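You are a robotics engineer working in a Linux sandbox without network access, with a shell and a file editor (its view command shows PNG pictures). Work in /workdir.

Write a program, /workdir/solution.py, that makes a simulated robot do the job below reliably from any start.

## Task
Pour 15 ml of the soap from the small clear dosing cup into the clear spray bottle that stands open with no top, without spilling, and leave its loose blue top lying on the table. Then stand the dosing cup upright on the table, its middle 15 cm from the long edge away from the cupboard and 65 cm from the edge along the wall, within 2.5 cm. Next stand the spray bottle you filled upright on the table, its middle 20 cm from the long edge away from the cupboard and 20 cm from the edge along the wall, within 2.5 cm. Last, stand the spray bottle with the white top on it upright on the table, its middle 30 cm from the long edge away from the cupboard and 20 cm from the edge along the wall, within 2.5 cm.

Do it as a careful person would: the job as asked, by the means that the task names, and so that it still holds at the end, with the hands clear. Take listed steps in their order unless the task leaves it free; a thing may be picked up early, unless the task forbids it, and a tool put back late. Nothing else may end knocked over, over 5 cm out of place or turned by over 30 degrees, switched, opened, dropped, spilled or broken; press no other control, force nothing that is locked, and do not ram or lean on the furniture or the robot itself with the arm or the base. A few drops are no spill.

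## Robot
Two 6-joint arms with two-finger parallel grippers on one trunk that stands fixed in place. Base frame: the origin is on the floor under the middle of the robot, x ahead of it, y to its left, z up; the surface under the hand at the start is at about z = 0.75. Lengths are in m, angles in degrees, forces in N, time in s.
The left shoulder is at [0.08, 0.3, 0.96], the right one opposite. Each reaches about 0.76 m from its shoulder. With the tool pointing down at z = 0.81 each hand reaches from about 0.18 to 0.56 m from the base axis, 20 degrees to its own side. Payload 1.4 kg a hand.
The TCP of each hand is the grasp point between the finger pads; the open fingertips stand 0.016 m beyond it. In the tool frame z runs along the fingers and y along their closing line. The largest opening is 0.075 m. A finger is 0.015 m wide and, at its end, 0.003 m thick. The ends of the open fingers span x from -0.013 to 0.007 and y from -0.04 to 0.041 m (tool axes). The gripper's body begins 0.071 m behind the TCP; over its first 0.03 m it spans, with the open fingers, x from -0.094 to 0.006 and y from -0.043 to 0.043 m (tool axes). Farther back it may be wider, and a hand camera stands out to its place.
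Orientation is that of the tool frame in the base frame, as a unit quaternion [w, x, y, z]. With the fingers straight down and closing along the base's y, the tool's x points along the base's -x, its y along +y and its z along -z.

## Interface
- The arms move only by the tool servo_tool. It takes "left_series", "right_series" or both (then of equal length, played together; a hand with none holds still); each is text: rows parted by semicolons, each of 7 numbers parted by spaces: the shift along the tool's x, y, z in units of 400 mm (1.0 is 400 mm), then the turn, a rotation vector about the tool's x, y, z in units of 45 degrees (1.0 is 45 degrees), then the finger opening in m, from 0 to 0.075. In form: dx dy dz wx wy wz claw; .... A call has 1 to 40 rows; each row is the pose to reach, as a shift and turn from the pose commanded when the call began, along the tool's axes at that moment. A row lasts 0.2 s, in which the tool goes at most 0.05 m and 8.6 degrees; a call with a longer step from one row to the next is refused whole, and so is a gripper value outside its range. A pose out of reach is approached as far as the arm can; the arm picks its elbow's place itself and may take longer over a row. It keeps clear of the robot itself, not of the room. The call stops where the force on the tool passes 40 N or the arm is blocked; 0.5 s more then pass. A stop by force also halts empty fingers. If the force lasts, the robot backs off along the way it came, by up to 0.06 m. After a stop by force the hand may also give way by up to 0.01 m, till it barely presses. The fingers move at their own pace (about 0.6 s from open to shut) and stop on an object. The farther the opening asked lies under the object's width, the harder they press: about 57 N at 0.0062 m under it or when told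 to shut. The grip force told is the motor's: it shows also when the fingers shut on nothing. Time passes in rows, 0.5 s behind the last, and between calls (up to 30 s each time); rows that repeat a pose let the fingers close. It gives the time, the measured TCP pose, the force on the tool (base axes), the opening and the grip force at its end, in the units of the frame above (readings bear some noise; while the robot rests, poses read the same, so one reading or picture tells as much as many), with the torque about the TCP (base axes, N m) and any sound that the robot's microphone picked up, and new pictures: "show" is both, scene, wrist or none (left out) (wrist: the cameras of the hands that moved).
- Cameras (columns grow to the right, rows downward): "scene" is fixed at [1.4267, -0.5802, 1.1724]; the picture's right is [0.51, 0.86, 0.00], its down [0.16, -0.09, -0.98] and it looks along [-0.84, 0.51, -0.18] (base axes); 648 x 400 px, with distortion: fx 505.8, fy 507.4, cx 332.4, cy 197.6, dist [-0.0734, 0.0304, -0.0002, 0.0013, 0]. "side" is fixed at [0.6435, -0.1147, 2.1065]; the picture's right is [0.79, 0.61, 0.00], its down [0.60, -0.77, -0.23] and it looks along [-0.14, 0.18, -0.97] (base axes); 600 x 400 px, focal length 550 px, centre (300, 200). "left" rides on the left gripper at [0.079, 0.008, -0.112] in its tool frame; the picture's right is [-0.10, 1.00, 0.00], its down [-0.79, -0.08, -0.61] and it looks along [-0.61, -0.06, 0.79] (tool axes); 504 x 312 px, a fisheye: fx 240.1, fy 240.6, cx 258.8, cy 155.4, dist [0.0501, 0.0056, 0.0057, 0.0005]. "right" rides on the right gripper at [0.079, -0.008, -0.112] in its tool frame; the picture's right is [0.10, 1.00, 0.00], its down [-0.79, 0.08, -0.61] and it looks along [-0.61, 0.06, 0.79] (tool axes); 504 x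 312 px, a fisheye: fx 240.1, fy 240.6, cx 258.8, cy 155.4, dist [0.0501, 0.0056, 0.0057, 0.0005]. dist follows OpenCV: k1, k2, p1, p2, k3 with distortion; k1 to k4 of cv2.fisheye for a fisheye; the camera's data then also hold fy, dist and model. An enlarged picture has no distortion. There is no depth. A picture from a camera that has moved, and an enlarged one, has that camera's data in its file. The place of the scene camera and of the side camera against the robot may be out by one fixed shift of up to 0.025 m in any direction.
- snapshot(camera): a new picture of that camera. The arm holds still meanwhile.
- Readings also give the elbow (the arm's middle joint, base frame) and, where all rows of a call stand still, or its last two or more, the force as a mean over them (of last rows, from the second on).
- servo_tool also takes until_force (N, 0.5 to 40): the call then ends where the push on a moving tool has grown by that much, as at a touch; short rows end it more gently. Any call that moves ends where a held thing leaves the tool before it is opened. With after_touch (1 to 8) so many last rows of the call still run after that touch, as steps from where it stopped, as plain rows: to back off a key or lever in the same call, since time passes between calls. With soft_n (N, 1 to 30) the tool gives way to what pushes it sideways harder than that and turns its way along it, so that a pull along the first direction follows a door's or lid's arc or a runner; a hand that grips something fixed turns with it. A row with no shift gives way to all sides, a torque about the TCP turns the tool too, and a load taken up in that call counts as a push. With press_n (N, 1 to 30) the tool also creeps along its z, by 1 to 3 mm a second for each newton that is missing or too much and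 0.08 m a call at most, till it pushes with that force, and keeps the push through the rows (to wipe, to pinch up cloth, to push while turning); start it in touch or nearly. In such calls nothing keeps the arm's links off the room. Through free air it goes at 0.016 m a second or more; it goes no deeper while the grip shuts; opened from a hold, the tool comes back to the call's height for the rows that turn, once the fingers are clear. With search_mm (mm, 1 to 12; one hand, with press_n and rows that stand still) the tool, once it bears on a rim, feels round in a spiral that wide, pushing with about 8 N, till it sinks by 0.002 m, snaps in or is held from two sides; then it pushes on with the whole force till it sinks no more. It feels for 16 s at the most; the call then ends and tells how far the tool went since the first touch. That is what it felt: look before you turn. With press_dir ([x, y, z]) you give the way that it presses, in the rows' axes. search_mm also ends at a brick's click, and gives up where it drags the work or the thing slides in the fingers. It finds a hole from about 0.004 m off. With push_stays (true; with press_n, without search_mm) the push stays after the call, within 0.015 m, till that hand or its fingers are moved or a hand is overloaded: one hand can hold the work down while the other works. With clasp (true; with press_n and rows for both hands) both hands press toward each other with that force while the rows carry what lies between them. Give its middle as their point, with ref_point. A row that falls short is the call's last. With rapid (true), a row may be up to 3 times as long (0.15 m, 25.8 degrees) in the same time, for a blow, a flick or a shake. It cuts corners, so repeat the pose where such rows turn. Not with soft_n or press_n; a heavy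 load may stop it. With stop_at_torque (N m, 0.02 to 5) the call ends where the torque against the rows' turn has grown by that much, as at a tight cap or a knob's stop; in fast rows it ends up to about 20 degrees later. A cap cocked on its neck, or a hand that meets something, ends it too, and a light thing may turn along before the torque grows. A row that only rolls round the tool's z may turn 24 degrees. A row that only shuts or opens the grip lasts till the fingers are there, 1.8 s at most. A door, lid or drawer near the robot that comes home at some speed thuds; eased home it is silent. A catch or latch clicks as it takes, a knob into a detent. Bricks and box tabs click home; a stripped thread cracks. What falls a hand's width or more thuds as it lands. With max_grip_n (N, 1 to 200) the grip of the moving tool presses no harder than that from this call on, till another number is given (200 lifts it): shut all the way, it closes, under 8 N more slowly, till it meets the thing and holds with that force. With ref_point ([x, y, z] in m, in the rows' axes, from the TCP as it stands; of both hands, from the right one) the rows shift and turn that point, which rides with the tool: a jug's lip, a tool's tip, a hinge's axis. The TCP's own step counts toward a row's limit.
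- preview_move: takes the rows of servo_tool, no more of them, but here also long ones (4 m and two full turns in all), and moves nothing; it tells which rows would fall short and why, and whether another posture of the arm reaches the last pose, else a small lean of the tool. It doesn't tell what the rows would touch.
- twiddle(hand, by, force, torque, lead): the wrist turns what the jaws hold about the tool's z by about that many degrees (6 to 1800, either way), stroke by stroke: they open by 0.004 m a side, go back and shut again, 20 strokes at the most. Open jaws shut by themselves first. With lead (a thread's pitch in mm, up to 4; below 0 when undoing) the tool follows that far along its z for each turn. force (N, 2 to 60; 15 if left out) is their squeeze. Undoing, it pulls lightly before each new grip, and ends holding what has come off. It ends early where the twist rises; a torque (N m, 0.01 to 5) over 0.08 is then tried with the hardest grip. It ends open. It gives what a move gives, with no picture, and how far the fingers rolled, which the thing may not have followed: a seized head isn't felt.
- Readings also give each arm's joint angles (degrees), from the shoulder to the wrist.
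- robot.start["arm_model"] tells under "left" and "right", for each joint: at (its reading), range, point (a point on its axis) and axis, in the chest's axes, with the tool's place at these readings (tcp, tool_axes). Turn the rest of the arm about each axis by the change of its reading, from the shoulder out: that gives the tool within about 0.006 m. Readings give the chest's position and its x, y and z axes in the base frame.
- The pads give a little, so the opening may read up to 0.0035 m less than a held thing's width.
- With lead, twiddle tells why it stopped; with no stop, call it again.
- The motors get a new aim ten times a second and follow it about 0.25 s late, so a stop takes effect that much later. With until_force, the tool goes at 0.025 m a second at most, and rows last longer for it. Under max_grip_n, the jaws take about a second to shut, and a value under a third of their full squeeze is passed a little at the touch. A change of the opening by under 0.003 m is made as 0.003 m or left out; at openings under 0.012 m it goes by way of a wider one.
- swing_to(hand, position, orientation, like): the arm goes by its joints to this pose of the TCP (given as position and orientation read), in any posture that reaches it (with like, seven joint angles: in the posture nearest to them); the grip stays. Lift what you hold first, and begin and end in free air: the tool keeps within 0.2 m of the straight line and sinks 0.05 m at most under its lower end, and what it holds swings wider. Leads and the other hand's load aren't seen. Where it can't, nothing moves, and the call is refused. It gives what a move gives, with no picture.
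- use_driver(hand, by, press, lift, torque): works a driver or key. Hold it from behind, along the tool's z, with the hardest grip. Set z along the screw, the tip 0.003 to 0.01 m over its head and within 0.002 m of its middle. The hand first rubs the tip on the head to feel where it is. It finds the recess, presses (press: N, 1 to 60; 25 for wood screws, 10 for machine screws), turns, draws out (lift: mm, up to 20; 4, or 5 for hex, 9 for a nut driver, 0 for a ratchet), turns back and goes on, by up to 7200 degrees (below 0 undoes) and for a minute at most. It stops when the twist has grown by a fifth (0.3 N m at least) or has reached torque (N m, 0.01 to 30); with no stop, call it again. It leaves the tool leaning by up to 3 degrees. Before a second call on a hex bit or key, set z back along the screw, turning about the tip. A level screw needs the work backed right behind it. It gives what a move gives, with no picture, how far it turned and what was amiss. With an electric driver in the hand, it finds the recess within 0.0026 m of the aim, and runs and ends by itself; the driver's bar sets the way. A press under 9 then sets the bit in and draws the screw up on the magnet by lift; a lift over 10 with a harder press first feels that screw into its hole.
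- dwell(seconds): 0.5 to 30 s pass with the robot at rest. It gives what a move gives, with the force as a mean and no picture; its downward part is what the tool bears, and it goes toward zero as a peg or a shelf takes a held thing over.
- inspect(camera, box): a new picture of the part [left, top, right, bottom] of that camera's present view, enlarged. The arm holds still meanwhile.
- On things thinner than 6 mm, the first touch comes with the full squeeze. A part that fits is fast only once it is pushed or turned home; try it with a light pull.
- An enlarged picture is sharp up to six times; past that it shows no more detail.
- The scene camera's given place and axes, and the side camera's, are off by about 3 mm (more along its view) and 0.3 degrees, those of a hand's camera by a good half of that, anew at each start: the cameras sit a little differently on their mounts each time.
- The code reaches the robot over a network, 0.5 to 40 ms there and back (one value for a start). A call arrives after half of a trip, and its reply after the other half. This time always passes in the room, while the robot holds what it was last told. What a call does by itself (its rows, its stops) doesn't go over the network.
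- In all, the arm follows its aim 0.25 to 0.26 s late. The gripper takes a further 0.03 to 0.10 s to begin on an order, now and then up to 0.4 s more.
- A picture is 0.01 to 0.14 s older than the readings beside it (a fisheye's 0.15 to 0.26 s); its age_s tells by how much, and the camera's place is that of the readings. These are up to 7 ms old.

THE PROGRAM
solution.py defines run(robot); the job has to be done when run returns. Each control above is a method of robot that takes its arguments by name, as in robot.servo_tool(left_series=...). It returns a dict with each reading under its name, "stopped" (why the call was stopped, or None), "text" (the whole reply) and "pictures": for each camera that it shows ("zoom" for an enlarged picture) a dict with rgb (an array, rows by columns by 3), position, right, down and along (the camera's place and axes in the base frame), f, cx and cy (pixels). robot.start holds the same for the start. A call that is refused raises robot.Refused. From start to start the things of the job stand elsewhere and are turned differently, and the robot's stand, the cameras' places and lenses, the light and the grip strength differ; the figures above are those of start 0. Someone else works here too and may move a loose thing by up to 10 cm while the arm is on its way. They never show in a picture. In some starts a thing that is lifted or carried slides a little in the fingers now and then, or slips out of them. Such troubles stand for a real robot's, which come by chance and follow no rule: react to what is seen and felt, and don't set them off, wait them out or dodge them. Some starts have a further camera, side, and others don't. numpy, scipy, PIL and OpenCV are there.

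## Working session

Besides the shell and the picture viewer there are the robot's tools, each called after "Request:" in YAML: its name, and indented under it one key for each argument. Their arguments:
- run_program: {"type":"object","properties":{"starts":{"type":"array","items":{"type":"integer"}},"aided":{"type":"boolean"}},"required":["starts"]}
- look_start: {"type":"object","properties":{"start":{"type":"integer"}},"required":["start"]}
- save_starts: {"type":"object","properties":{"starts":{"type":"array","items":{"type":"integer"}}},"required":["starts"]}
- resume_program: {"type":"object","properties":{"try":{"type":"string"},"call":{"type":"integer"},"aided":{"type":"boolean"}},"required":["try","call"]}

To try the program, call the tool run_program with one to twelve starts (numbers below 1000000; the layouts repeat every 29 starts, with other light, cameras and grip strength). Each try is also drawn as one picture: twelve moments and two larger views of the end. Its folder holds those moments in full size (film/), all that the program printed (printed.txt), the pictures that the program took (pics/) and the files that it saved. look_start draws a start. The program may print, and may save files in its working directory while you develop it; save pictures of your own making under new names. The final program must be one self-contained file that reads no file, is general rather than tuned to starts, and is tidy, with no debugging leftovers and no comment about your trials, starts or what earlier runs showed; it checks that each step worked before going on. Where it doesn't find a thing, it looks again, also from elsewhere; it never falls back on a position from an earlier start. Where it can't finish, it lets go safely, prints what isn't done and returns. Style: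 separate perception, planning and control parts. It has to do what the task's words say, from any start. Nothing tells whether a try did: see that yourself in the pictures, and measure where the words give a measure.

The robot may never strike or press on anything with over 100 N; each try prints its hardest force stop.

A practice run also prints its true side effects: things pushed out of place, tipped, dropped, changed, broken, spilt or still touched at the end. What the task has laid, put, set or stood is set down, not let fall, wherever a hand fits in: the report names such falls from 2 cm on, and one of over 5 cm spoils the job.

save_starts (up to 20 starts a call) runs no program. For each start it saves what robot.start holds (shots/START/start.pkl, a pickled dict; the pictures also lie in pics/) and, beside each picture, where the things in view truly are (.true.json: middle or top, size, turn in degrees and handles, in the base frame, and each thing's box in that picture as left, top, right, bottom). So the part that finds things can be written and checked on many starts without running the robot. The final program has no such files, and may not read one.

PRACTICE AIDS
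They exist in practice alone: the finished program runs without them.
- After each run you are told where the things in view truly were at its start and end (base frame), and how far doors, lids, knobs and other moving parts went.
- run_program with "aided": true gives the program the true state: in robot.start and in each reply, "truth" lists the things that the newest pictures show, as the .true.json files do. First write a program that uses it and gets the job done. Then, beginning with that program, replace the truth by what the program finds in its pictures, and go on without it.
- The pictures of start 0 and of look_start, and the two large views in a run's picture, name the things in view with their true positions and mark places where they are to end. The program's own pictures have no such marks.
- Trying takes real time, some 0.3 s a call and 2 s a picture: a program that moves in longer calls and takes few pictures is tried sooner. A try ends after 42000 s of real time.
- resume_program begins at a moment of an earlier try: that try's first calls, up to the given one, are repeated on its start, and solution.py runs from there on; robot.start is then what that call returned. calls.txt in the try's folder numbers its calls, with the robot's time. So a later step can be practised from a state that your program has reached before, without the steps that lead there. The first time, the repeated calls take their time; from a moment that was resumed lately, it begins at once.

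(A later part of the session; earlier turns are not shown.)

View /workdir/dev/a.png

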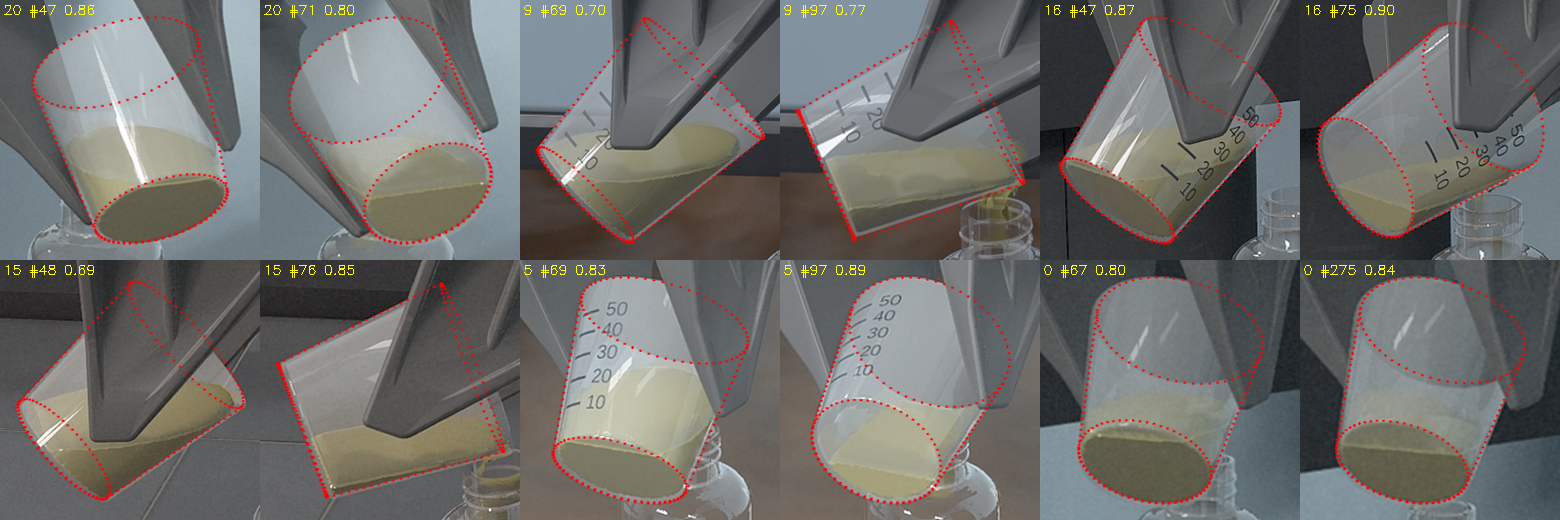

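```bash
cd /workdir && ls && ls src dev runs 2>/dev/null && wc -l src/*
```

```text
dev
pics
runs
shots
solution.py
src
start0
dev:
a.png
base.py
build.sh
e1.py
e2.py
e3.py
e4.py
e5.py
e6.py
exp.py
fake.py
fits.pkl
lib.py
m_left.png
m_right.png
m_scene.png
m_side.png
show.py
src_old
t.py
t2.py
t_cal.py
t_edge.py
t_fit.py
t_hold.py
t_l2.py
t_lag.py
t_lvl.py
t_marks.py
t_mouth.py
t_plan.py
t_post.py
t_sc.py
t_survey.py
t_tab.py
t_tint.py
tools.py
trace.py
vis.py

runs:
003_start1
004_start1
005_start16
006_start12
006_start24
006_start3
006_start35
006_start4
006_start8
007_start24
008_start24
009_start24
010_start16
011_start16
011_start24
011_start3
012_start0
012_start15
012_start16
012_start21
012_start5
012_start9
013_start0
013_start15
013_start16
013_start20
013_start5
013_start9
015_start102
015_start131
015_start15
015_start160
015_start189
015_start247
015_start44
015_start73

src:
1_geometry.py
2_models.py
3_perception.py
4_planning.py
5_control.py
6_job.py
  115 src/1_geometry.py
  164 src/2_models.py
  366 src/3_perception.py
  220 src/4_planning.py
  306 src/5_control.py
   95 src/6_job.py
 1266 total
```

```bash
cd /workdir && cat src/1_geometry.py src/2_models.py
```

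```text
"""Dose 15 ml of soap into the open spray bottle, then stand the cup and both bottles at their places.

Things are found by fitting their outlines to enlarged pictures. All places are given in the room
frame, which is the base frame as the fixed cameras see it; each arm learns from the pictures how its
readings relate to that frame. Lengths are in m, angles in radians and amounts in ml.
"""
import itertools
from collections import namedtuple

import cv2
import numpy as np
from scipy.spatial.distance import cdist
from scipy.spatial.transform import Rotation

DEG = np.pi / 180
UP = np.array([0.0, 0.0, 1.0])
TABLE_Z = 0.75


class Trouble(Exception):
    """A step did not work out, but may be tried again."""


# ---------------------------------------------------------------------------------------------------
# Geometry: poses are 4 x 4 matrices, alone or in stacks
# ---------------------------------------------------------------------------------------------------

def norm(v):
    return np.linalg.norm(v, axis=-1)


def unit(v):
    return v / (norm(v)[..., None] + 1e-12)


def rot(vector):
    return Rotation.from_rotvec(np.reshape(vector, (-1, 3))).as_matrix().reshape(*np.shape(vector), 3)


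def rotvec(R):
    return Rotation.from_matrix(R).as_rotvec()


def pose(place, R=np.eye(3)):
    T = np.zeros(np.broadcast_shapes(np.shape(place)[:-1], R.shape[:-2]) + (4, 4))
    T[..., :3, :3], T[..., :3, 3], T[..., 3, 3] = R, place, 1
    return T


def inv(T):
    return np.linalg.inv(T)


def apply(T, X):
    """Carry one point or an array of points by each pose."""
    X = np.asarray(X, float)
    moved = X @ np.swapaxes(T[..., :3, :3], -1, -2)
    return moved + (T[..., :3, 3] if X.ndim == 1 else T[..., None, :3, 3])


def turn_about(point, vector):
    R = rot(vector)
    return pose(point - R @ point, R)


def angle_about(axis, a, b):
    return np.arctan2(np.cross(a, b) @ axis, (a * b).sum(-1) - (a @ axis) * (b @ axis))


def direction(heading):
    return np.array([np.cos(heading), np.sin(heading), 0.0])


def heading_of(v):
    return np.arctan2(v[1], v[0])


def tilt_of(T):
    return np.arccos(np.clip(T[2, 2], -1, 1))


def table_grid(xs, ys):
    return np.stack(np.broadcast_arrays(xs[:, None], ys, TABLE_Z), -1)


def raised(T, level):
    return pose(UP * max(level - T[2, 3], 0)) @ T


def scatter(shift, turn):
    """The covariance of a small motion: a shift and a turn, each alike in all directions."""
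    return np.diag(np.repeat([shift, turn], 3) ** 2)


def align(A, B):
    """The motion with the least turn that lays a round thing's foot and axis at A onto those at B."""
    a, b = A[:3, 2], B[:3, 2]
    turn = unit(np.cross(a, b)) * np.arccos(np.clip(a @ b, -1, 1))
    return pose(B[:3, 3] - A[:3, 3]) @ turn_about(A[:3, 3], turn)


def between(A, B, step, turn, eased=False):
    """Poses on the straight way from A (left out) to B, no further apart than step and turn."""
    shift, vector = B[:3, 3] - A[:3, 3], rotvec(B[:3, :3] @ A[:3, :3].T)
    count = max(norm(shift) / step, norm(vector) / turn, 1e-6) * (np.pi / 2 if eased else 1)
    share = np.linspace(0, 1, int(np.ceil(count)) + 1)[1:, None]
    if eased:
        share = (1 - np.cos(np.pi * share)) / 2
    return pose(A[:3, 3] + share * shift, rot(share * vector) @ A[:3, :3])


def through(waypoints, step, turn, eased=False):
    return np.concatenate([between(A, B, step, turn, eased) for A, B in zip(waypoints, waypoints[1:])])


# ---------------------------------------------------------------------------------------------------
# Models of the things and of the robot
# ---------------------------------------------------------------------------------------------------

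def revolve(profile):
    """Circles of 60 points about the z axis, one for each (radius, height)."""
    r, z = np.transpose(profile)[:, :, None]
    a = np.linspace(0, 2 * np.pi, 60, endpoint=False)
    return np.stack([r * np.cos(a), r * np.sin(a), z + 0 * a], -1)


def arc(r, z, wide, high, start, stop):
    a = np.linspace(start, stop, 7) * DEG
    return list(zip(r + wide * np.cos(a), z + high * np.sin(a)))


class Shape:
    """A round vessel, given in mm: its outline, the circles that show as edges, and how it is held."""

    def __init__(self, name, outline, rings, grip_height, grip_force, wall=0.8, floor=1.1):
        self.name, self.grip_force = name, grip_force
        self.grip_height, self.wall, self.floor = grip_height / 1000, wall / 1000, floor / 1000
        self.outline, self.rings = np.array(outline) / 1000, np.array(rings) / 1000
        self.radius, self.height = self.outline.max(0)
        self.middle = UP * self.height / 2
        self.width = 2 * self.radius_at(self.grip_height)
        points, normals = [], []
        for a, b in zip(self.outline, self.outline[1:]):
            count = int(norm(b - a) / 0.002)
            for t in np.linspace(0, 1, count + 1) if count > 1 else [0.5]:
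                points.append(a + t * (b - a))
                normals.append(unit(b - a)[::-1] * [1, -1])
        self.surface = np.concatenate([revolve(points), revolve(normals)], -1)

    def radius_at(self, z):
        return np.interp(z, self.outline[1:, 1], self.outline[1:, 0], 0, 0)

    def bore_at(self, z):
        return self.radius_at(np.maximum(z, self.floor)) - self.wall

    def volume_at(self, level):
        z = np.linspace(self.floor, max(level, self.floor), 200)
        return 1e6 * np.pi * np.mean(self.bore_at(z) ** 2) * np.ptp(z)

    def hull(self, T, margin):
        """Points round the thing at T, a margin away from it."""
        r = self.radius + margin
        return apply(T, revolve([(r, -margin), (r, self.height + margin)])[:, ::5].reshape(-1, 3))

    def spheres(self, T):
        """Spheres (x, y, z, radius) that stand in for the thing at T."""
        z = np.linspace(0.018, self.height - 0.7 * self.radius_at(self.height), 9)
        return np.column_stack([apply(T, UP * z[:, None]), self.radius_at(z) + 0.001])

    def contour(self, T, eye):
        """Points on the edges that the thing at T shows to the eye, and the edges' normals."""
        eye = apply(inv(T), eye)
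        surface = self.surface
        facing = (surface[..., 3:] * (eye - surface[..., :3])).sum(-1)
        parts = []
        for a, b, fa, fb in ((surface[:-1], surface[1:], facing[:-1], facing[1:]),
                             (surface, np.roll(surface, 1, 1), facing, np.roll(facing, 1, 1))):
            i = fa * fb < 0
            parts.append(a[i] + (b[i] - a[i]) * (fa[i] / (fa[i] - fb[i]))[:, None])
        edge = np.vstack(parts)
        ahead = edge[:, None, :3] + unit(eye - edge[:, None, :3]) * np.arange(0.004, 0.06, 0.004)[:, None]
        depth = self.radius_at(ahead[..., 2]) - norm(ahead[..., :2])
        parts = [edge[depth.max(1) < 0.0005]]
        for (r, _), ring in zip(self.rings, revolve(self.rings)):
            ring = ring[::2 if r < 0.012 else 1]
            parts.append(np.hstack([ring, np.cross(np.cross(UP, ring), ring - eye)]))
        edge = np.vstack(parts)
        return apply(T, edge[:, :3]), unit(edge[:, 3:]) @ T[:3, :3].T


CUP = Shape('dosing cup', [(0, 0), (19.3, 0), (24.7, 48)], [(24.6, 48)],
            grip_height=31, grip_force=7, wall=0.55, floor=0.8)
OPEN_BOTTLE = Shape('open spray bottle',
                    [(0, 0), *arc(16.5, 3.6, 3.6, 3.6, -90, 0), *arc(10.1, 81, 10, 9.7, 0, 90), (10.1, 105.5)],
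                    [(9.8, 105.5), (7.5, 105.5), (16.6, 1.1), (10.2, 91.3)], grip_height=58, grip_force=12)
CAPPED_BOTTLE = Shape('spray bottle with the white top',
                      [(0, 0), *arc(13.1, 3.6, 3.6, 3.6, -90, 0), *arc(9.9, 66, 6.8, 9.3, 0, 70),
                       (12, 75), (12, 93), (10.3, 94), (10.1, 117.3)],
                      [(10.1, 117.3)], grip_height=52, grip_force=12)
SHAPES = (CUP, OPEN_BOTTLE, CAPPED_BOTTLE)

DOSE = 15.0
GOALS = {CUP: (0.15, 0.65), OPEN_BOTTLE: (0.20, 0.20), CAPPED_BOTTLE: (0.30, 0.20)}  # from long edge, from wall

MAX_OPENING = 0.075
WRIST = np.array([-0.044, 0.0, -0.166])  # in the tool frame


class ArmModel:
    """Kinematics of an arm: a swing about the vertical, three parallel joints and a wrist of two."""

    def __init__(self, start, side):
        model = start['arm_model'][side]
        chest = pose(start['chest position'], np.transpose(start['chest axes']))
        turning = norm(np.array(model['axis'])) > 0
        self.rest = np.array(model['at'])[turning] * DEG
        self.low, self.high = np.array(model['range'])[turning].T * DEG
        self.points = apply(chest, np.array(model['point'])[turning])
        self.axes = unit(np.array(model['axis'])[turning] @ chest[:3, :3].T)
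        self.rest_tool = chest @ pose(model['tcp'], rot(rotvec(np.transpose(model['tool_axes']))))
        self.wrist = self.points[5] + self.axes[5] * ((self.points[4] - self.points[5]) @ self.axes[5])
        self.inward = -np.sign(self.points[0, 1])

    def turn(self, joint, angle):
        return turn_about(self.points[joint], np.multiply.outer(angle, self.axes[joint]))

    def tool(self, q):
        T = self.rest_tool
        for joint in reversed(range(6)):
            T = self.turn(joint, q[..., joint] - self.rest[joint]) @ T
        return T

    def spheres(self, q):
        """Spheres along the links."""
        T, points = np.eye(4), []
        for joint in range(4):
            points.append(apply(T, self.points[joint]))
            T = T @ self.turn(joint, q[joint] - self.rest[joint])
        centres = np.linspace(points, [*points[1:], apply(T, self.wrist)], 8).reshape(-1, 3)
        return np.column_stack([centres, np.full(len(centres), 0.038)])

    def joints(self, T):
        """Joint angles for tool poses, with the elbow up; not a number where out of reach."""
        P, A, n = self.points, self.axes, self.axes[1]
        M = T @ inv(self.rest_tool)
        swing = angle_about(A[0], self.wrist - P[0], apply(M, self.wrist) - P[0])
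        M = self.turn(0, -swing) @ M
        pointing = M[..., :3, :3] @ A[5]
        yaw = np.sign(n @ np.cross(A[4], A[5])) * (np.arcsin(np.clip(pointing @ n, -1, 1)) - np.arcsin(A[5] @ n))
        yawed = self.turn(4, yaw)[..., :3, :3]
        pitch = angle_about(n, yawed @ A[5], pointing)
        pitched = self.turn(3, pitch)[..., :3, :3]
        roll = angle_about(A[5], A[4], inv(pitched @ yawed) @ M[..., :3, :3] @ A[4])
        span = apply(M, self.wrist) - pitched @ (self.wrist - P[3]) - P[1]
        upper, fore = P[2] - P[1], P[3] - P[2]
        bend = (norm(span) ** 2 - upper @ upper - fore @ fore) / (2 * norm(upper) * norm(fore))
        elbow = np.arccos(np.clip(bend, -1, 1)) - angle_about(n, upper, fore)
        shoulder = angle_about(n, upper + self.turn(2, elbow)[..., :3, :3] @ fore, span)
        q = self.rest + np.stack([swing, shoulder, elbow, pitch - shoulder - elbow, yaw, roll], -1)
        return np.where(np.abs(bend)[..., None] <= 1, q, np.nan)


def hand_spheres(opening):
    """Spheres in the tool frame that cover fingers, body, camera and wrist."""
    fingers = [(x, side * (opening / 2 + y), z, r) for side in (-1, 1) for x, y, z, r in (
        (0, 0.001, 0.01, 0.006), (0.001, 0.003, -0.003, 0.007), (0, 0.007, -0.018, 0.009),
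        (0, 0.012, -0.035, 0.01), (0, 0.018, -0.052, 0.011), (0, 0.022, -0.07, 0.012),
        (-0.016, 0.001, -0.006, 0.006), (-0.028, 0.001, -0.021, 0.006), (-0.044, 0.002, -0.036, 0.007),
        (-0.064, 0.002, -0.05, 0.008), (-0.084, 0.002, -0.061, 0.009), (-0.014, 0.004, -0.02, 0.008),
        (-0.022, 0.006, -0.037, 0.011), (-0.042, 0.004, -0.054, 0.012), (-0.018, 0.01, -0.057, 0.012))]
    body = [(x, y, -0.086, 0.017) for x in (-0.079, -0.056, -0.032, -0.009) for y in (-0.034, -0.012, 0.012, 0.034)]
    camera = [(0.077, 0, -0.118, 0.022), (0.04, 0, -0.125, 0.012), (0.01, 0, -0.13, 0.012)]
    return np.array(fingers + body + camera + [(-0.044, 0, -0.12, 0.035), (*WRIST, 0.055)])


def carried(T, spheres):
    return np.column_stack([apply(T, spheres[:, :3]), spheres[:, 3]])
```

```bash
cd /workdir && cat src/3_perception.py
```

```text
# ---------------------------------------------------------------------------------------------------
# Perception
# ---------------------------------------------------------------------------------------------------

SEARCH_AREA = table_grid(0.18 + 0.003 * np.arange(256), -0.55 + 0.003 * np.arange(352))
SEEN, RECOGNISED = 0.55, 0.65  # share of its edges that a thing shows where it is expected, and elsewhere
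NO_BLINDS = np.empty((0, 4))
UPRIGHT = 0.3 * DEG  # how far a standing thing seems to lean in a fixed camera

Fit = namedtuple('Fit', 'pose score doubt view')


def camera_pose(picture):
    axes = np.column_stack([picture[k] for k in ('right', 'down', 'along')])
    return pose(picture['position'], rot(rotvec(axes)))


def in_sight(X, eye, blinds):
    """Which of the points no sphere hides from the eye."""
    centres = blinds[:, :3] - eye
    along = unit(X - eye) @ centres.T
    nearest = np.clip(along, 0, norm(X - eye)[:, None])
    hidden = norm(centres) ** 2 + nearest * (nearest - 2 * along) < blinds[:, 3] ** 2
    return ~hidden[:, norm(centres) > 0.05].any(1)


class View:
    """An undistorted picture, its camera's pose in the room, and spheres that block the sight."""

    def __init__(self, picture, T, blinds=NO_BLINDS):
        self.rgb = picture['rgb'].astype(np.float32)
        self.f, self.centre = picture['f'], np.array([picture['cx'], picture['cy']])
        self.eye, self.axes, self.blinds = T[:3, 3], T[:3, :3], blinds
        self.fields = {}

    def project(self, X):
        d = (X - self.eye) @ self.axes
        return self.centre + self.f * d[..., :2] / np.maximum(d[..., 2:], 1e-3)

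    def shows(self, X):
        pixels = self.project(X)
        return ((pixels > 1) & (pixels < np.array(self.rgb.shape[1::-1]) - 2)).all(-1)

    def contour(self, shape, T):
        """The part of a thing's contour that is not hidden."""
        X, N = shape.contour(T, self.eye)
        free = in_sight(X, self.eye, self.blinds) & self.shows(X)
        return (X[free], N[free]) if free.mean() > 0.2 else (X, N)

    def pixel_size(self, point):
        return max((point - self.eye) @ self.axes[:, 2] / self.f, 1e-4)

    def sample(self, image, X):
        return cv2.remap(image, self.project(X).astype(np.float32), None, cv2.INTER_LINEAR)

    def tint(self, weights):
        """A mix of the colour channels that does not depend on the brightness."""
        rgb = cv2.GaussianBlur(self.rgb, (0, 0), 1)
        return rgb @ np.float32(weights) / (rgb.sum(2) + 10)

    def edges(self, point):
        """Sharp edges as vectors of doubled angle, up to 1 long, at a scale that suits the point."""
        sigma = round(2 * max(1.0, 0.0003 / self.pixel_size(point))) / 2
        if sigma not in self.fields:
            image = cv2.GaussianBlur(np.sqrt(self.rgb + 8), (0, 0), 0.9 * sigma)
            gx, gy = cv2.Sobel(image, -1, 1, 0), cv2.Sobel(image, -1, 0, 1)
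            field = np.dstack([(gx * gx - gy * gy).sum(2), 2 * (gx * gy).sum(2)])
            size = np.sqrt(norm(field)) + 1e-4
            around = cv2.GaussianBlur(size, (0, 0), 4 * sigma)
            strength = np.tanh(np.maximum(size - 0.8 * around, 0) / (around + 1.5 * np.percentile(size, 40)))
            self.fields[sigma] = (field * (strength / size ** 2)[..., None]).astype(np.float32)
        return self.fields[sigma]

    def edge_directions(self, X, N):
        t = unit(self.project(X + 1e-3 * np.cross(N, X - self.eye)) - self.project(X))
        return np.stack([t[:, 1] ** 2 - t[:, 0] ** 2, -2 * t[:, 0] * t[:, 1]], -1)

    def edge_match(self, X, N, offsets):
        """How well the picture shows each edge point, at each offset along its normal."""
        field = self.sample(self.edges(X.mean(0)), X[:, None] + N[:, None] * offsets[:, None])
        cosine = (unit(field) * self.edge_directions(X, N)[:, None]).sum(2)
        return norm(field) * np.maximum(cosine, 0) ** 4


def scan(view, contour, shifts, blur):
    """How well a contour matches the picture's edges at each shift."""
    X, N = (a[::2] for a in contour)
    middle = X.mean(0)
    field = cv2.GaussianBlur(view.edges(middle), (0, 0), max(blur / view.pixel_size(middle), 0.3))
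    seen = view.sample(field, X + shifts.reshape(-1, 1, 3))
    return np.einsum('spk,pk->s', seen, view.edge_directions(X, N)).reshape(shifts.shape[:-1]) / len(X)


def peaks(score, size):
    return zip(*np.nonzero((score == cv2.dilate(score, np.ones((size, size)))) & (score > 0)))


def refine(view, shape, T, axis, lean):
    """Draw the pose onto the nearest edges; the thing's axis is expected within lean of the one given.

    The doubt is the covariance of a shift and of a turn about the thing's middle.
    """
    for width in np.repeat([0.0022, 0.0015, 0.001, 0.0007, 0.0005, 0.0004], 2):
        middle = apply(T, shape.middle)
        width = max(width, view.pixel_size(middle))
        offsets = np.linspace(-2.5, 2.5, 31) * width
        X, N = view.contour(shape, T)
        likely = view.edge_match(X, N, offsets) ** 3 * np.exp(-0.5 * (offsets / width) ** 2) + 1e-9
        support = likely.max(1) ** (1 / 3)
        weight = (support / (4 * width)) ** 2
        A = np.hstack([N, np.cross(X - middle, N)])
        evidence = A.T @ (A * weight[:, None])
        pull = 1.3 * A.T @ (weight * (likely @ offsets) / likely.sum(1))
        pull[3:] += np.cross(T[:3, 2], axis) / lean ** 2
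        step = np.linalg.solve(evidence + inv(scatter(0.03, lean)), pull)
        T = pose(step[:3]) @ turn_about(middle, step[3:]) @ T
    depth = np.r_[0.015 * (middle - view.eye), 0, 0, 0]
    doubt = inv(evidence + np.eye(6)) + np.outer(depth, depth) + scatter(0.0003, 0.8 * DEG)
    return Fit(T, np.minimum(support / 0.4, 1).mean(), doubt, view)


def fit(view, shape, expected, reach, lean):
    """The thing's best pose near the expected one; the score is the share of its edges that show."""
    middle = apply(expected, shape.middle)
    ray, layer = unit(middle - view.eye), 0.05 * norm(middle - view.eye)
    across = unit(np.cross(ray, view.axes[:, 1]))
    span = np.arange(-reach, reach + 1e-6, 0.0015)
    shifts = span[:, None, None] * across + span[:, None] * np.cross(ray, across)
    layers = round(reach / layer)
    starts = []
    for roll in (-1.5 * lean, 0, 1.5 * lean) if lean > DEG else (0,):
        for depth in np.arange(-layers, layers + 1) * layer:
            T = pose(ray * depth) @ turn_about(middle, ray * roll) @ expected
            score = scan(view, view.contour(shape, T), shifts, 0.0008)
            starts += [(score[i], pose(shifts[i]) @ T) for i in peaks(score, 5)]
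    starts.sort(key=lambda start: -start[0])
    poses = [expected] + [T for _, T in starts[:6]]
    return max((refine(view, shape, T, expected[:3, 2], lean) for T in poses), key=lambda f: f.score)


def likely_places(view, shape):
    """Places on the table where the picture may show the thing standing, the likeliest first."""
    cell, score = 32, np.zeros(SEARCH_AREA.shape[:2])
    for i, j in itertools.product(*(range(0, n, cell) for n in score.shape)):
        part = SEARCH_AREA[i:i + cell, j:j + cell]
        if view.shows(part + shape.middle).any():
            centre = part.mean((0, 1))
            score[i:i + cell, j:j + cell] = scan(view, shape.contour(pose(centre), view.eye), part - centre, 0.001)
    return [SEARCH_AREA[i] for i in sorted(peaks(score, 15), key=lambda i: -score[i])[:8]]


def discrepancy(shape, expected, found):
    """The shift of a thing's middle and the turn of its axis from where it was expected to its fit."""
    shift = apply(found.pose, shape.middle) - apply(expected, shape.middle)
    return np.r_[shift, rotvec(align(expected, found.pose)[:3, :3])]


def standing(foot, eye):
    """The upright pose on the table that lies on the line of sight to a thing's foot."""
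    return pose(eye + (foot - eye) * (TABLE_Z - eye[2]) / (foot[2] - eye[2]))


def soap_amount(found, shape):
    """The soap in a standing vessel, read off the far shore of its surface."""
    levels, band = np.arange(-0.002, 0.046, 0.0001), 10
    angles = heading_of(-apply(inv(found.pose), found.view.eye)) + np.linspace(-55, 55, 45) * DEG
    r = shape.bore_at(levels)[:, None]
    shores = np.dstack([r * np.cos(angles), r * np.sin(angles), levels[:, None] + 0 * angles])
    green = np.median(found.view.sample(found.view.tint([-1, 2, -1]), apply(found.pose, shores)), 1)
    drop = np.convolve(green, np.repeat([-1, 1], band) / band, 'valid')
    return shape.volume_at(levels[drop.argmax() + band]) if drop.max() > 0.02 else 0.0


def wood_border(view, grid):
    """For each point of a grid on the table: the length of wood border that faces -x, and +y, there."""
    wood = view.tint([1, 0, -1])
    pixels, borders = view.project(grid), []
    for axis, sign in ((0, 1), (1, -1)):
        tangent, inward = unit(np.gradient(pixels, axis=1 - axis)), sign * np.gradient(pixels, axis=axis)
        inward = 2 * unit(inward - tangent * (inward * tangent).sum(-1, keepdims=True))
        inside, outside = (cv2.remap(wood, np.float32(pixels + d), None, cv2.INTER_LINEAR, borderValue=np.nan)
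                           for d in (inward, -inward))
        borders.append(np.nan_to_num(np.tanh((inside - outside) / 0.08)) * norm(grid[0, 1] - grid[0, 0]))
    return np.array(borders)


def find_table(views):
    """The pose of the table's near corner at the wall, with x along the wall, or None."""
    grid = table_grid(np.arange(0.12, 0.9, 0.003), np.arange(-0.4, 0.75, 0.003))

    def best_corner(yaw):
        R = rot(UP * yaw)
        long_edge, wall_edge = np.mean([wood_border(view, grid @ R.T) for view in views], 0)
        long_edge, wall_edge = long_edge.cumsum(1), wall_edge[::-1].cumsum(0)[::-1]
        i = np.unravel_index((long_edge + wall_edge).argmax(), long_edge.shape)
        return long_edge[i] + wall_edge[i], yaw, min(long_edge[i], wall_edge[i]), pose(R @ grid[i], R)

    yaw = 0
    for steps in (np.arange(-20, 21) * DEG, np.arange(-3, 4) * DEG / 4):
        _, yaw, seen, table = max(map(best_corner, yaw + steps))
    return table if seen > 0.05 else None


def find_clutter(views, table, poses):
    """Points in whatever else is on the table: it stands out from the wood in all views that show it."""
    grid = table_grid(np.arange(0.08, 0.62, 0.01), np.arange(-0.95, -0.06, 0.01)).reshape(-1, 1, 3)
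    columns = apply(table, grid + UP * (np.arange(0.01, 0.12, 0.01)[:, None] - TABLE_Z))
    seen = np.array([view.shows(columns) for view in views])
    filled = seen.any(0)
    for view, shown in zip(views, seen):
        green = cv2.GaussianBlur(view.rgb[..., 1], (0, 0), 1)
        wood = cv2.medianBlur(np.uint8(green), int(0.13 / view.pixel_size(columns.mean((0, 1)))) | 1)
        odd = np.uint8((green > 1.8 * wood) & (view.tint([1, 0, -1]) < 0.06))
        for shape, T in poses.items():
            cv2.fillConvexPoly(odd, cv2.convexHull(np.int32(view.project(shape.hull(T, 0.005)))), 0)
        filled &= (view.sample(cv2.dilate(odd, np.ones((3, 3))), columns) > 0) | ~shown
    return columns[np.logical_and.accumulate(filled, 1)]


class Camera:
    """Takes enlarged pictures of given parts of the room. It is fixed, or rides on a hand."""

    def __init__(self, robot, name, carrier=lambda: np.eye(4)):
        self.robot, self.name, self.carrier = robot, name, carrier
        self.lens = robot.start['pictures'][name]
        self.size = np.array(self.lens['rgb'].shape[1::-1])
        self.mount = inv(carrier()) @ camera_pose(self.lens)

    @property
    def pose(self):
        return self.carrier() @ self.mount

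    def pixels(self, X):
        d = apply(inv(self.pose), X)
        angle = np.arctan2(norm(d[:, :2]), d[:, 2])
        t = angle if self.lens.get('model') == 'fisheye' else np.tan(np.minimum(angle, 1))
        k1, k2 = self.lens.get('dist', (0, 0))[:2]
        radius = self.lens['f'] * t * (1 + k1 * t ** 2 + k2 * t ** 4)
        return unit(d[:, :2]) * radius[:, None] + [self.lens['cx'], self.lens['cy']]

    def enlarge(self, low, high, blinds=NO_BLINDS):
        box = [int(v) for v in (*np.maximum(low, 0), *np.minimum(high, self.size))]
        return View(self.robot.inspect(camera=self.name, box=box)['pictures']['zoom'], self.pose, blinds)

    def look(self, X, blinds=NO_BLINDS):
        """A view that holds these points, or None if their middle lies outside the picture."""
        pixels = self.pixels(X)
        middle = (pixels.min(0) + pixels.max(0)) / 2
        half = np.maximum(np.ptp(pixels, axis=0), self.size.min() / 6) / 2
        inside = ((middle > 0) & (middle < self.size)).all()
        return self.enlarge(middle - half, middle + half, blinds) if inside else None

    def overview(self, zoom):
        """One large view of the table, put together from enlarged parts."""
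        size, f = self.size * zoom, self.lens['f'] * zoom
        centre = np.array([self.lens['cx'], self.lens['cy']]) * zoom
        canvas = np.zeros((size[1], size[0], 3), np.float32)
        tiles = self.pixels(SEARCH_AREA[::8, ::8].reshape(-1, 3)) * zoom // self.size
        for tile in np.unique(tiles[((tiles >= 0) & (tiles < zoom)).all(1)], axis=0):
            part = self.enlarge(tile * self.size / zoom - 5, (tile + 1) * self.size / zoom + 5)
            M = np.column_stack([np.eye(2) * f / part.f, centre - part.centre * f / part.f])
            cv2.warpAffine(part.rgb, M, size.tolist(), canvas, borderMode=cv2.BORDER_TRANSPARENT)
        return View(dict(rgb=canvas, f=f, cx=centre[0], cy=centre[1]), self.pose)

    def measure(self, shape, expected, reach, lean, blinds):
        """The thing's fit in a new picture, or None if it is hidden or not near the expected pose."""
        eye = self.pose[:3, 3]
        if in_sight(shape.contour(expected, eye)[0], eye, blinds).mean() < 0.3:
            return None
        view = self.look(shape.hull(expected, reach + 0.005), blinds)
        found = view and fit(view, shape, expected, reach, lean)
        return found if found and found.score > SEEN else None

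    def search(self, shape, overview, lean, blinds):
        """The thing's fit wherever it stands, or None; its likeliest places get a closer look."""
        guesses = [fit(overview, shape, pose(place), 0.003, lean) for place in likely_places(overview, shape)]
        for guess in sorted(guesses, key=lambda f: -f.score)[:3]:
            found = self.measure(shape, guess.pose, 0.008, lean, blinds)
            if found and found.score > RECOGNISED:
                return found
        return None


class Room:
    """What is known of the table and of the things that stand on it."""

    def __init__(self, robot, arms):
        self.cameras = [Camera(robot, name) for name in ('scene', 'side') if name in robot.start['pictures']]
        self.scene, self.arms = self.cameras[0], arms
        self.poses, self.table, self.clutter = {}, None, np.empty((0, 3))

    def place(self, from_long_edge, from_wall):
        return apply(self.table, [from_long_edge, -from_wall, 0])

    def missing(self):
        return [shape for shape in SHAPES if shape not in self.poses]

    def blinds(self, shape):
        """Spheres for all that may hide the thing: the arms and the other things."""
        poses = {**self.poses, **{arm.load: arm.load_pose for arm in self.arms if arm.load}}
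        others = [other.spheres(T) for other, T in poses.items() if other is not shape]
        return np.vstack(others + [arm.spheres for arm in self.arms])

    def measure(self, camera, shape, expected, reach, lean):
        return camera.measure(shape, expected, reach, lean, self.blinds(shape))

    def survey(self):
        """Find the things and the table afresh, and shift the fixed cameras so that they agree on them."""
        self.poses, views = {}, []
        for camera in self.cameras:
            view = camera.overview(3)
            fits = {shape: camera.search(shape, view, UPRIGHT, self.blinds(shape)) for shape in SHAPES}
            feet = {shape: found.pose[:3, 3] for shape, found in fits.items() if found}
            errors = [self.poses[shape][:3, 3] - foot for shape, foot in feet.items() if shape in self.poses]
            shift = np.median(errors or [UP * (TABLE_Z - foot[2]) for foot in feet.values()] or [0 * UP], 0)
            camera.mount, view.eye = pose(shift) @ camera.mount, view.eye + shift
            for shape, foot in feet.items():
                self.poses.setdefault(shape, standing(foot + shift, view.eye))
            views.append(view)
        self.table = find_table(views)

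    def search(self, camera, lean):
        """Look for what is still missing with one more camera."""
        view = camera.overview(3)
        for shape in self.missing():
            found = camera.search(shape, view, lean, self.blinds(shape))
            if found:
                self.poses[shape] = pose(np.r_[found.pose[:2, 3], TABLE_Z])
        if self.table is None:
            self.table = find_table([view])

    def follow(self, shape):
        """The fit of a standing thing where it was or near there, or None if no fixed camera shows it."""
        for camera in self.cameras:
            found = self.measure(camera, shape, self.poses[shape], 0.015, UPRIGHT)
            if found and found.score > RECOGNISED:
                return found
        around = apply(self.poses[shape], revolve([(0.15, 0), (0.15, shape.height)]).reshape(-1, 3))
        for camera in self.cameras:
            view = camera.look(around)
            found = view and camera.search(shape, view, UPRIGHT, self.blinds(shape))
            if found:
                return found
        return None

    def update(self):
        """Look at everything again. Tells how far each thing that is in sight has moved."""
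        moved = {}
        for shape, before in self.poses.items():
            found = self.follow(shape)
            if found:
                self.poses[shape] = standing(found.pose[:3, 3], found.view.eye)
                moved[shape] = norm(self.poses[shape][:3, 3] - before[:3, 3])
        poses = {**self.poses, **{arm.load: arm.load_pose for arm in self.arms if arm.load}}
        self.clutter = find_clutter([camera.overview(1) for camera in self.cameras], self.table, poses)
        return moved

    def height_of(self, shape, expected):
        """How high a held thing hangs: where the line of sight to its foot passes over its place."""
        found = self.measure(self.scene, shape, expected, 0.012, 3 * DEG)
        if not found:
            return expected[2, 3] - TABLE_Z
        eye, ray = found.view.eye, found.pose[:3, 3] - found.view.eye
        return eye[2] + ray[2] * norm(expected[:2, 3] - eye[:2]) / norm(ray[:2]) - TABLE_Z
```

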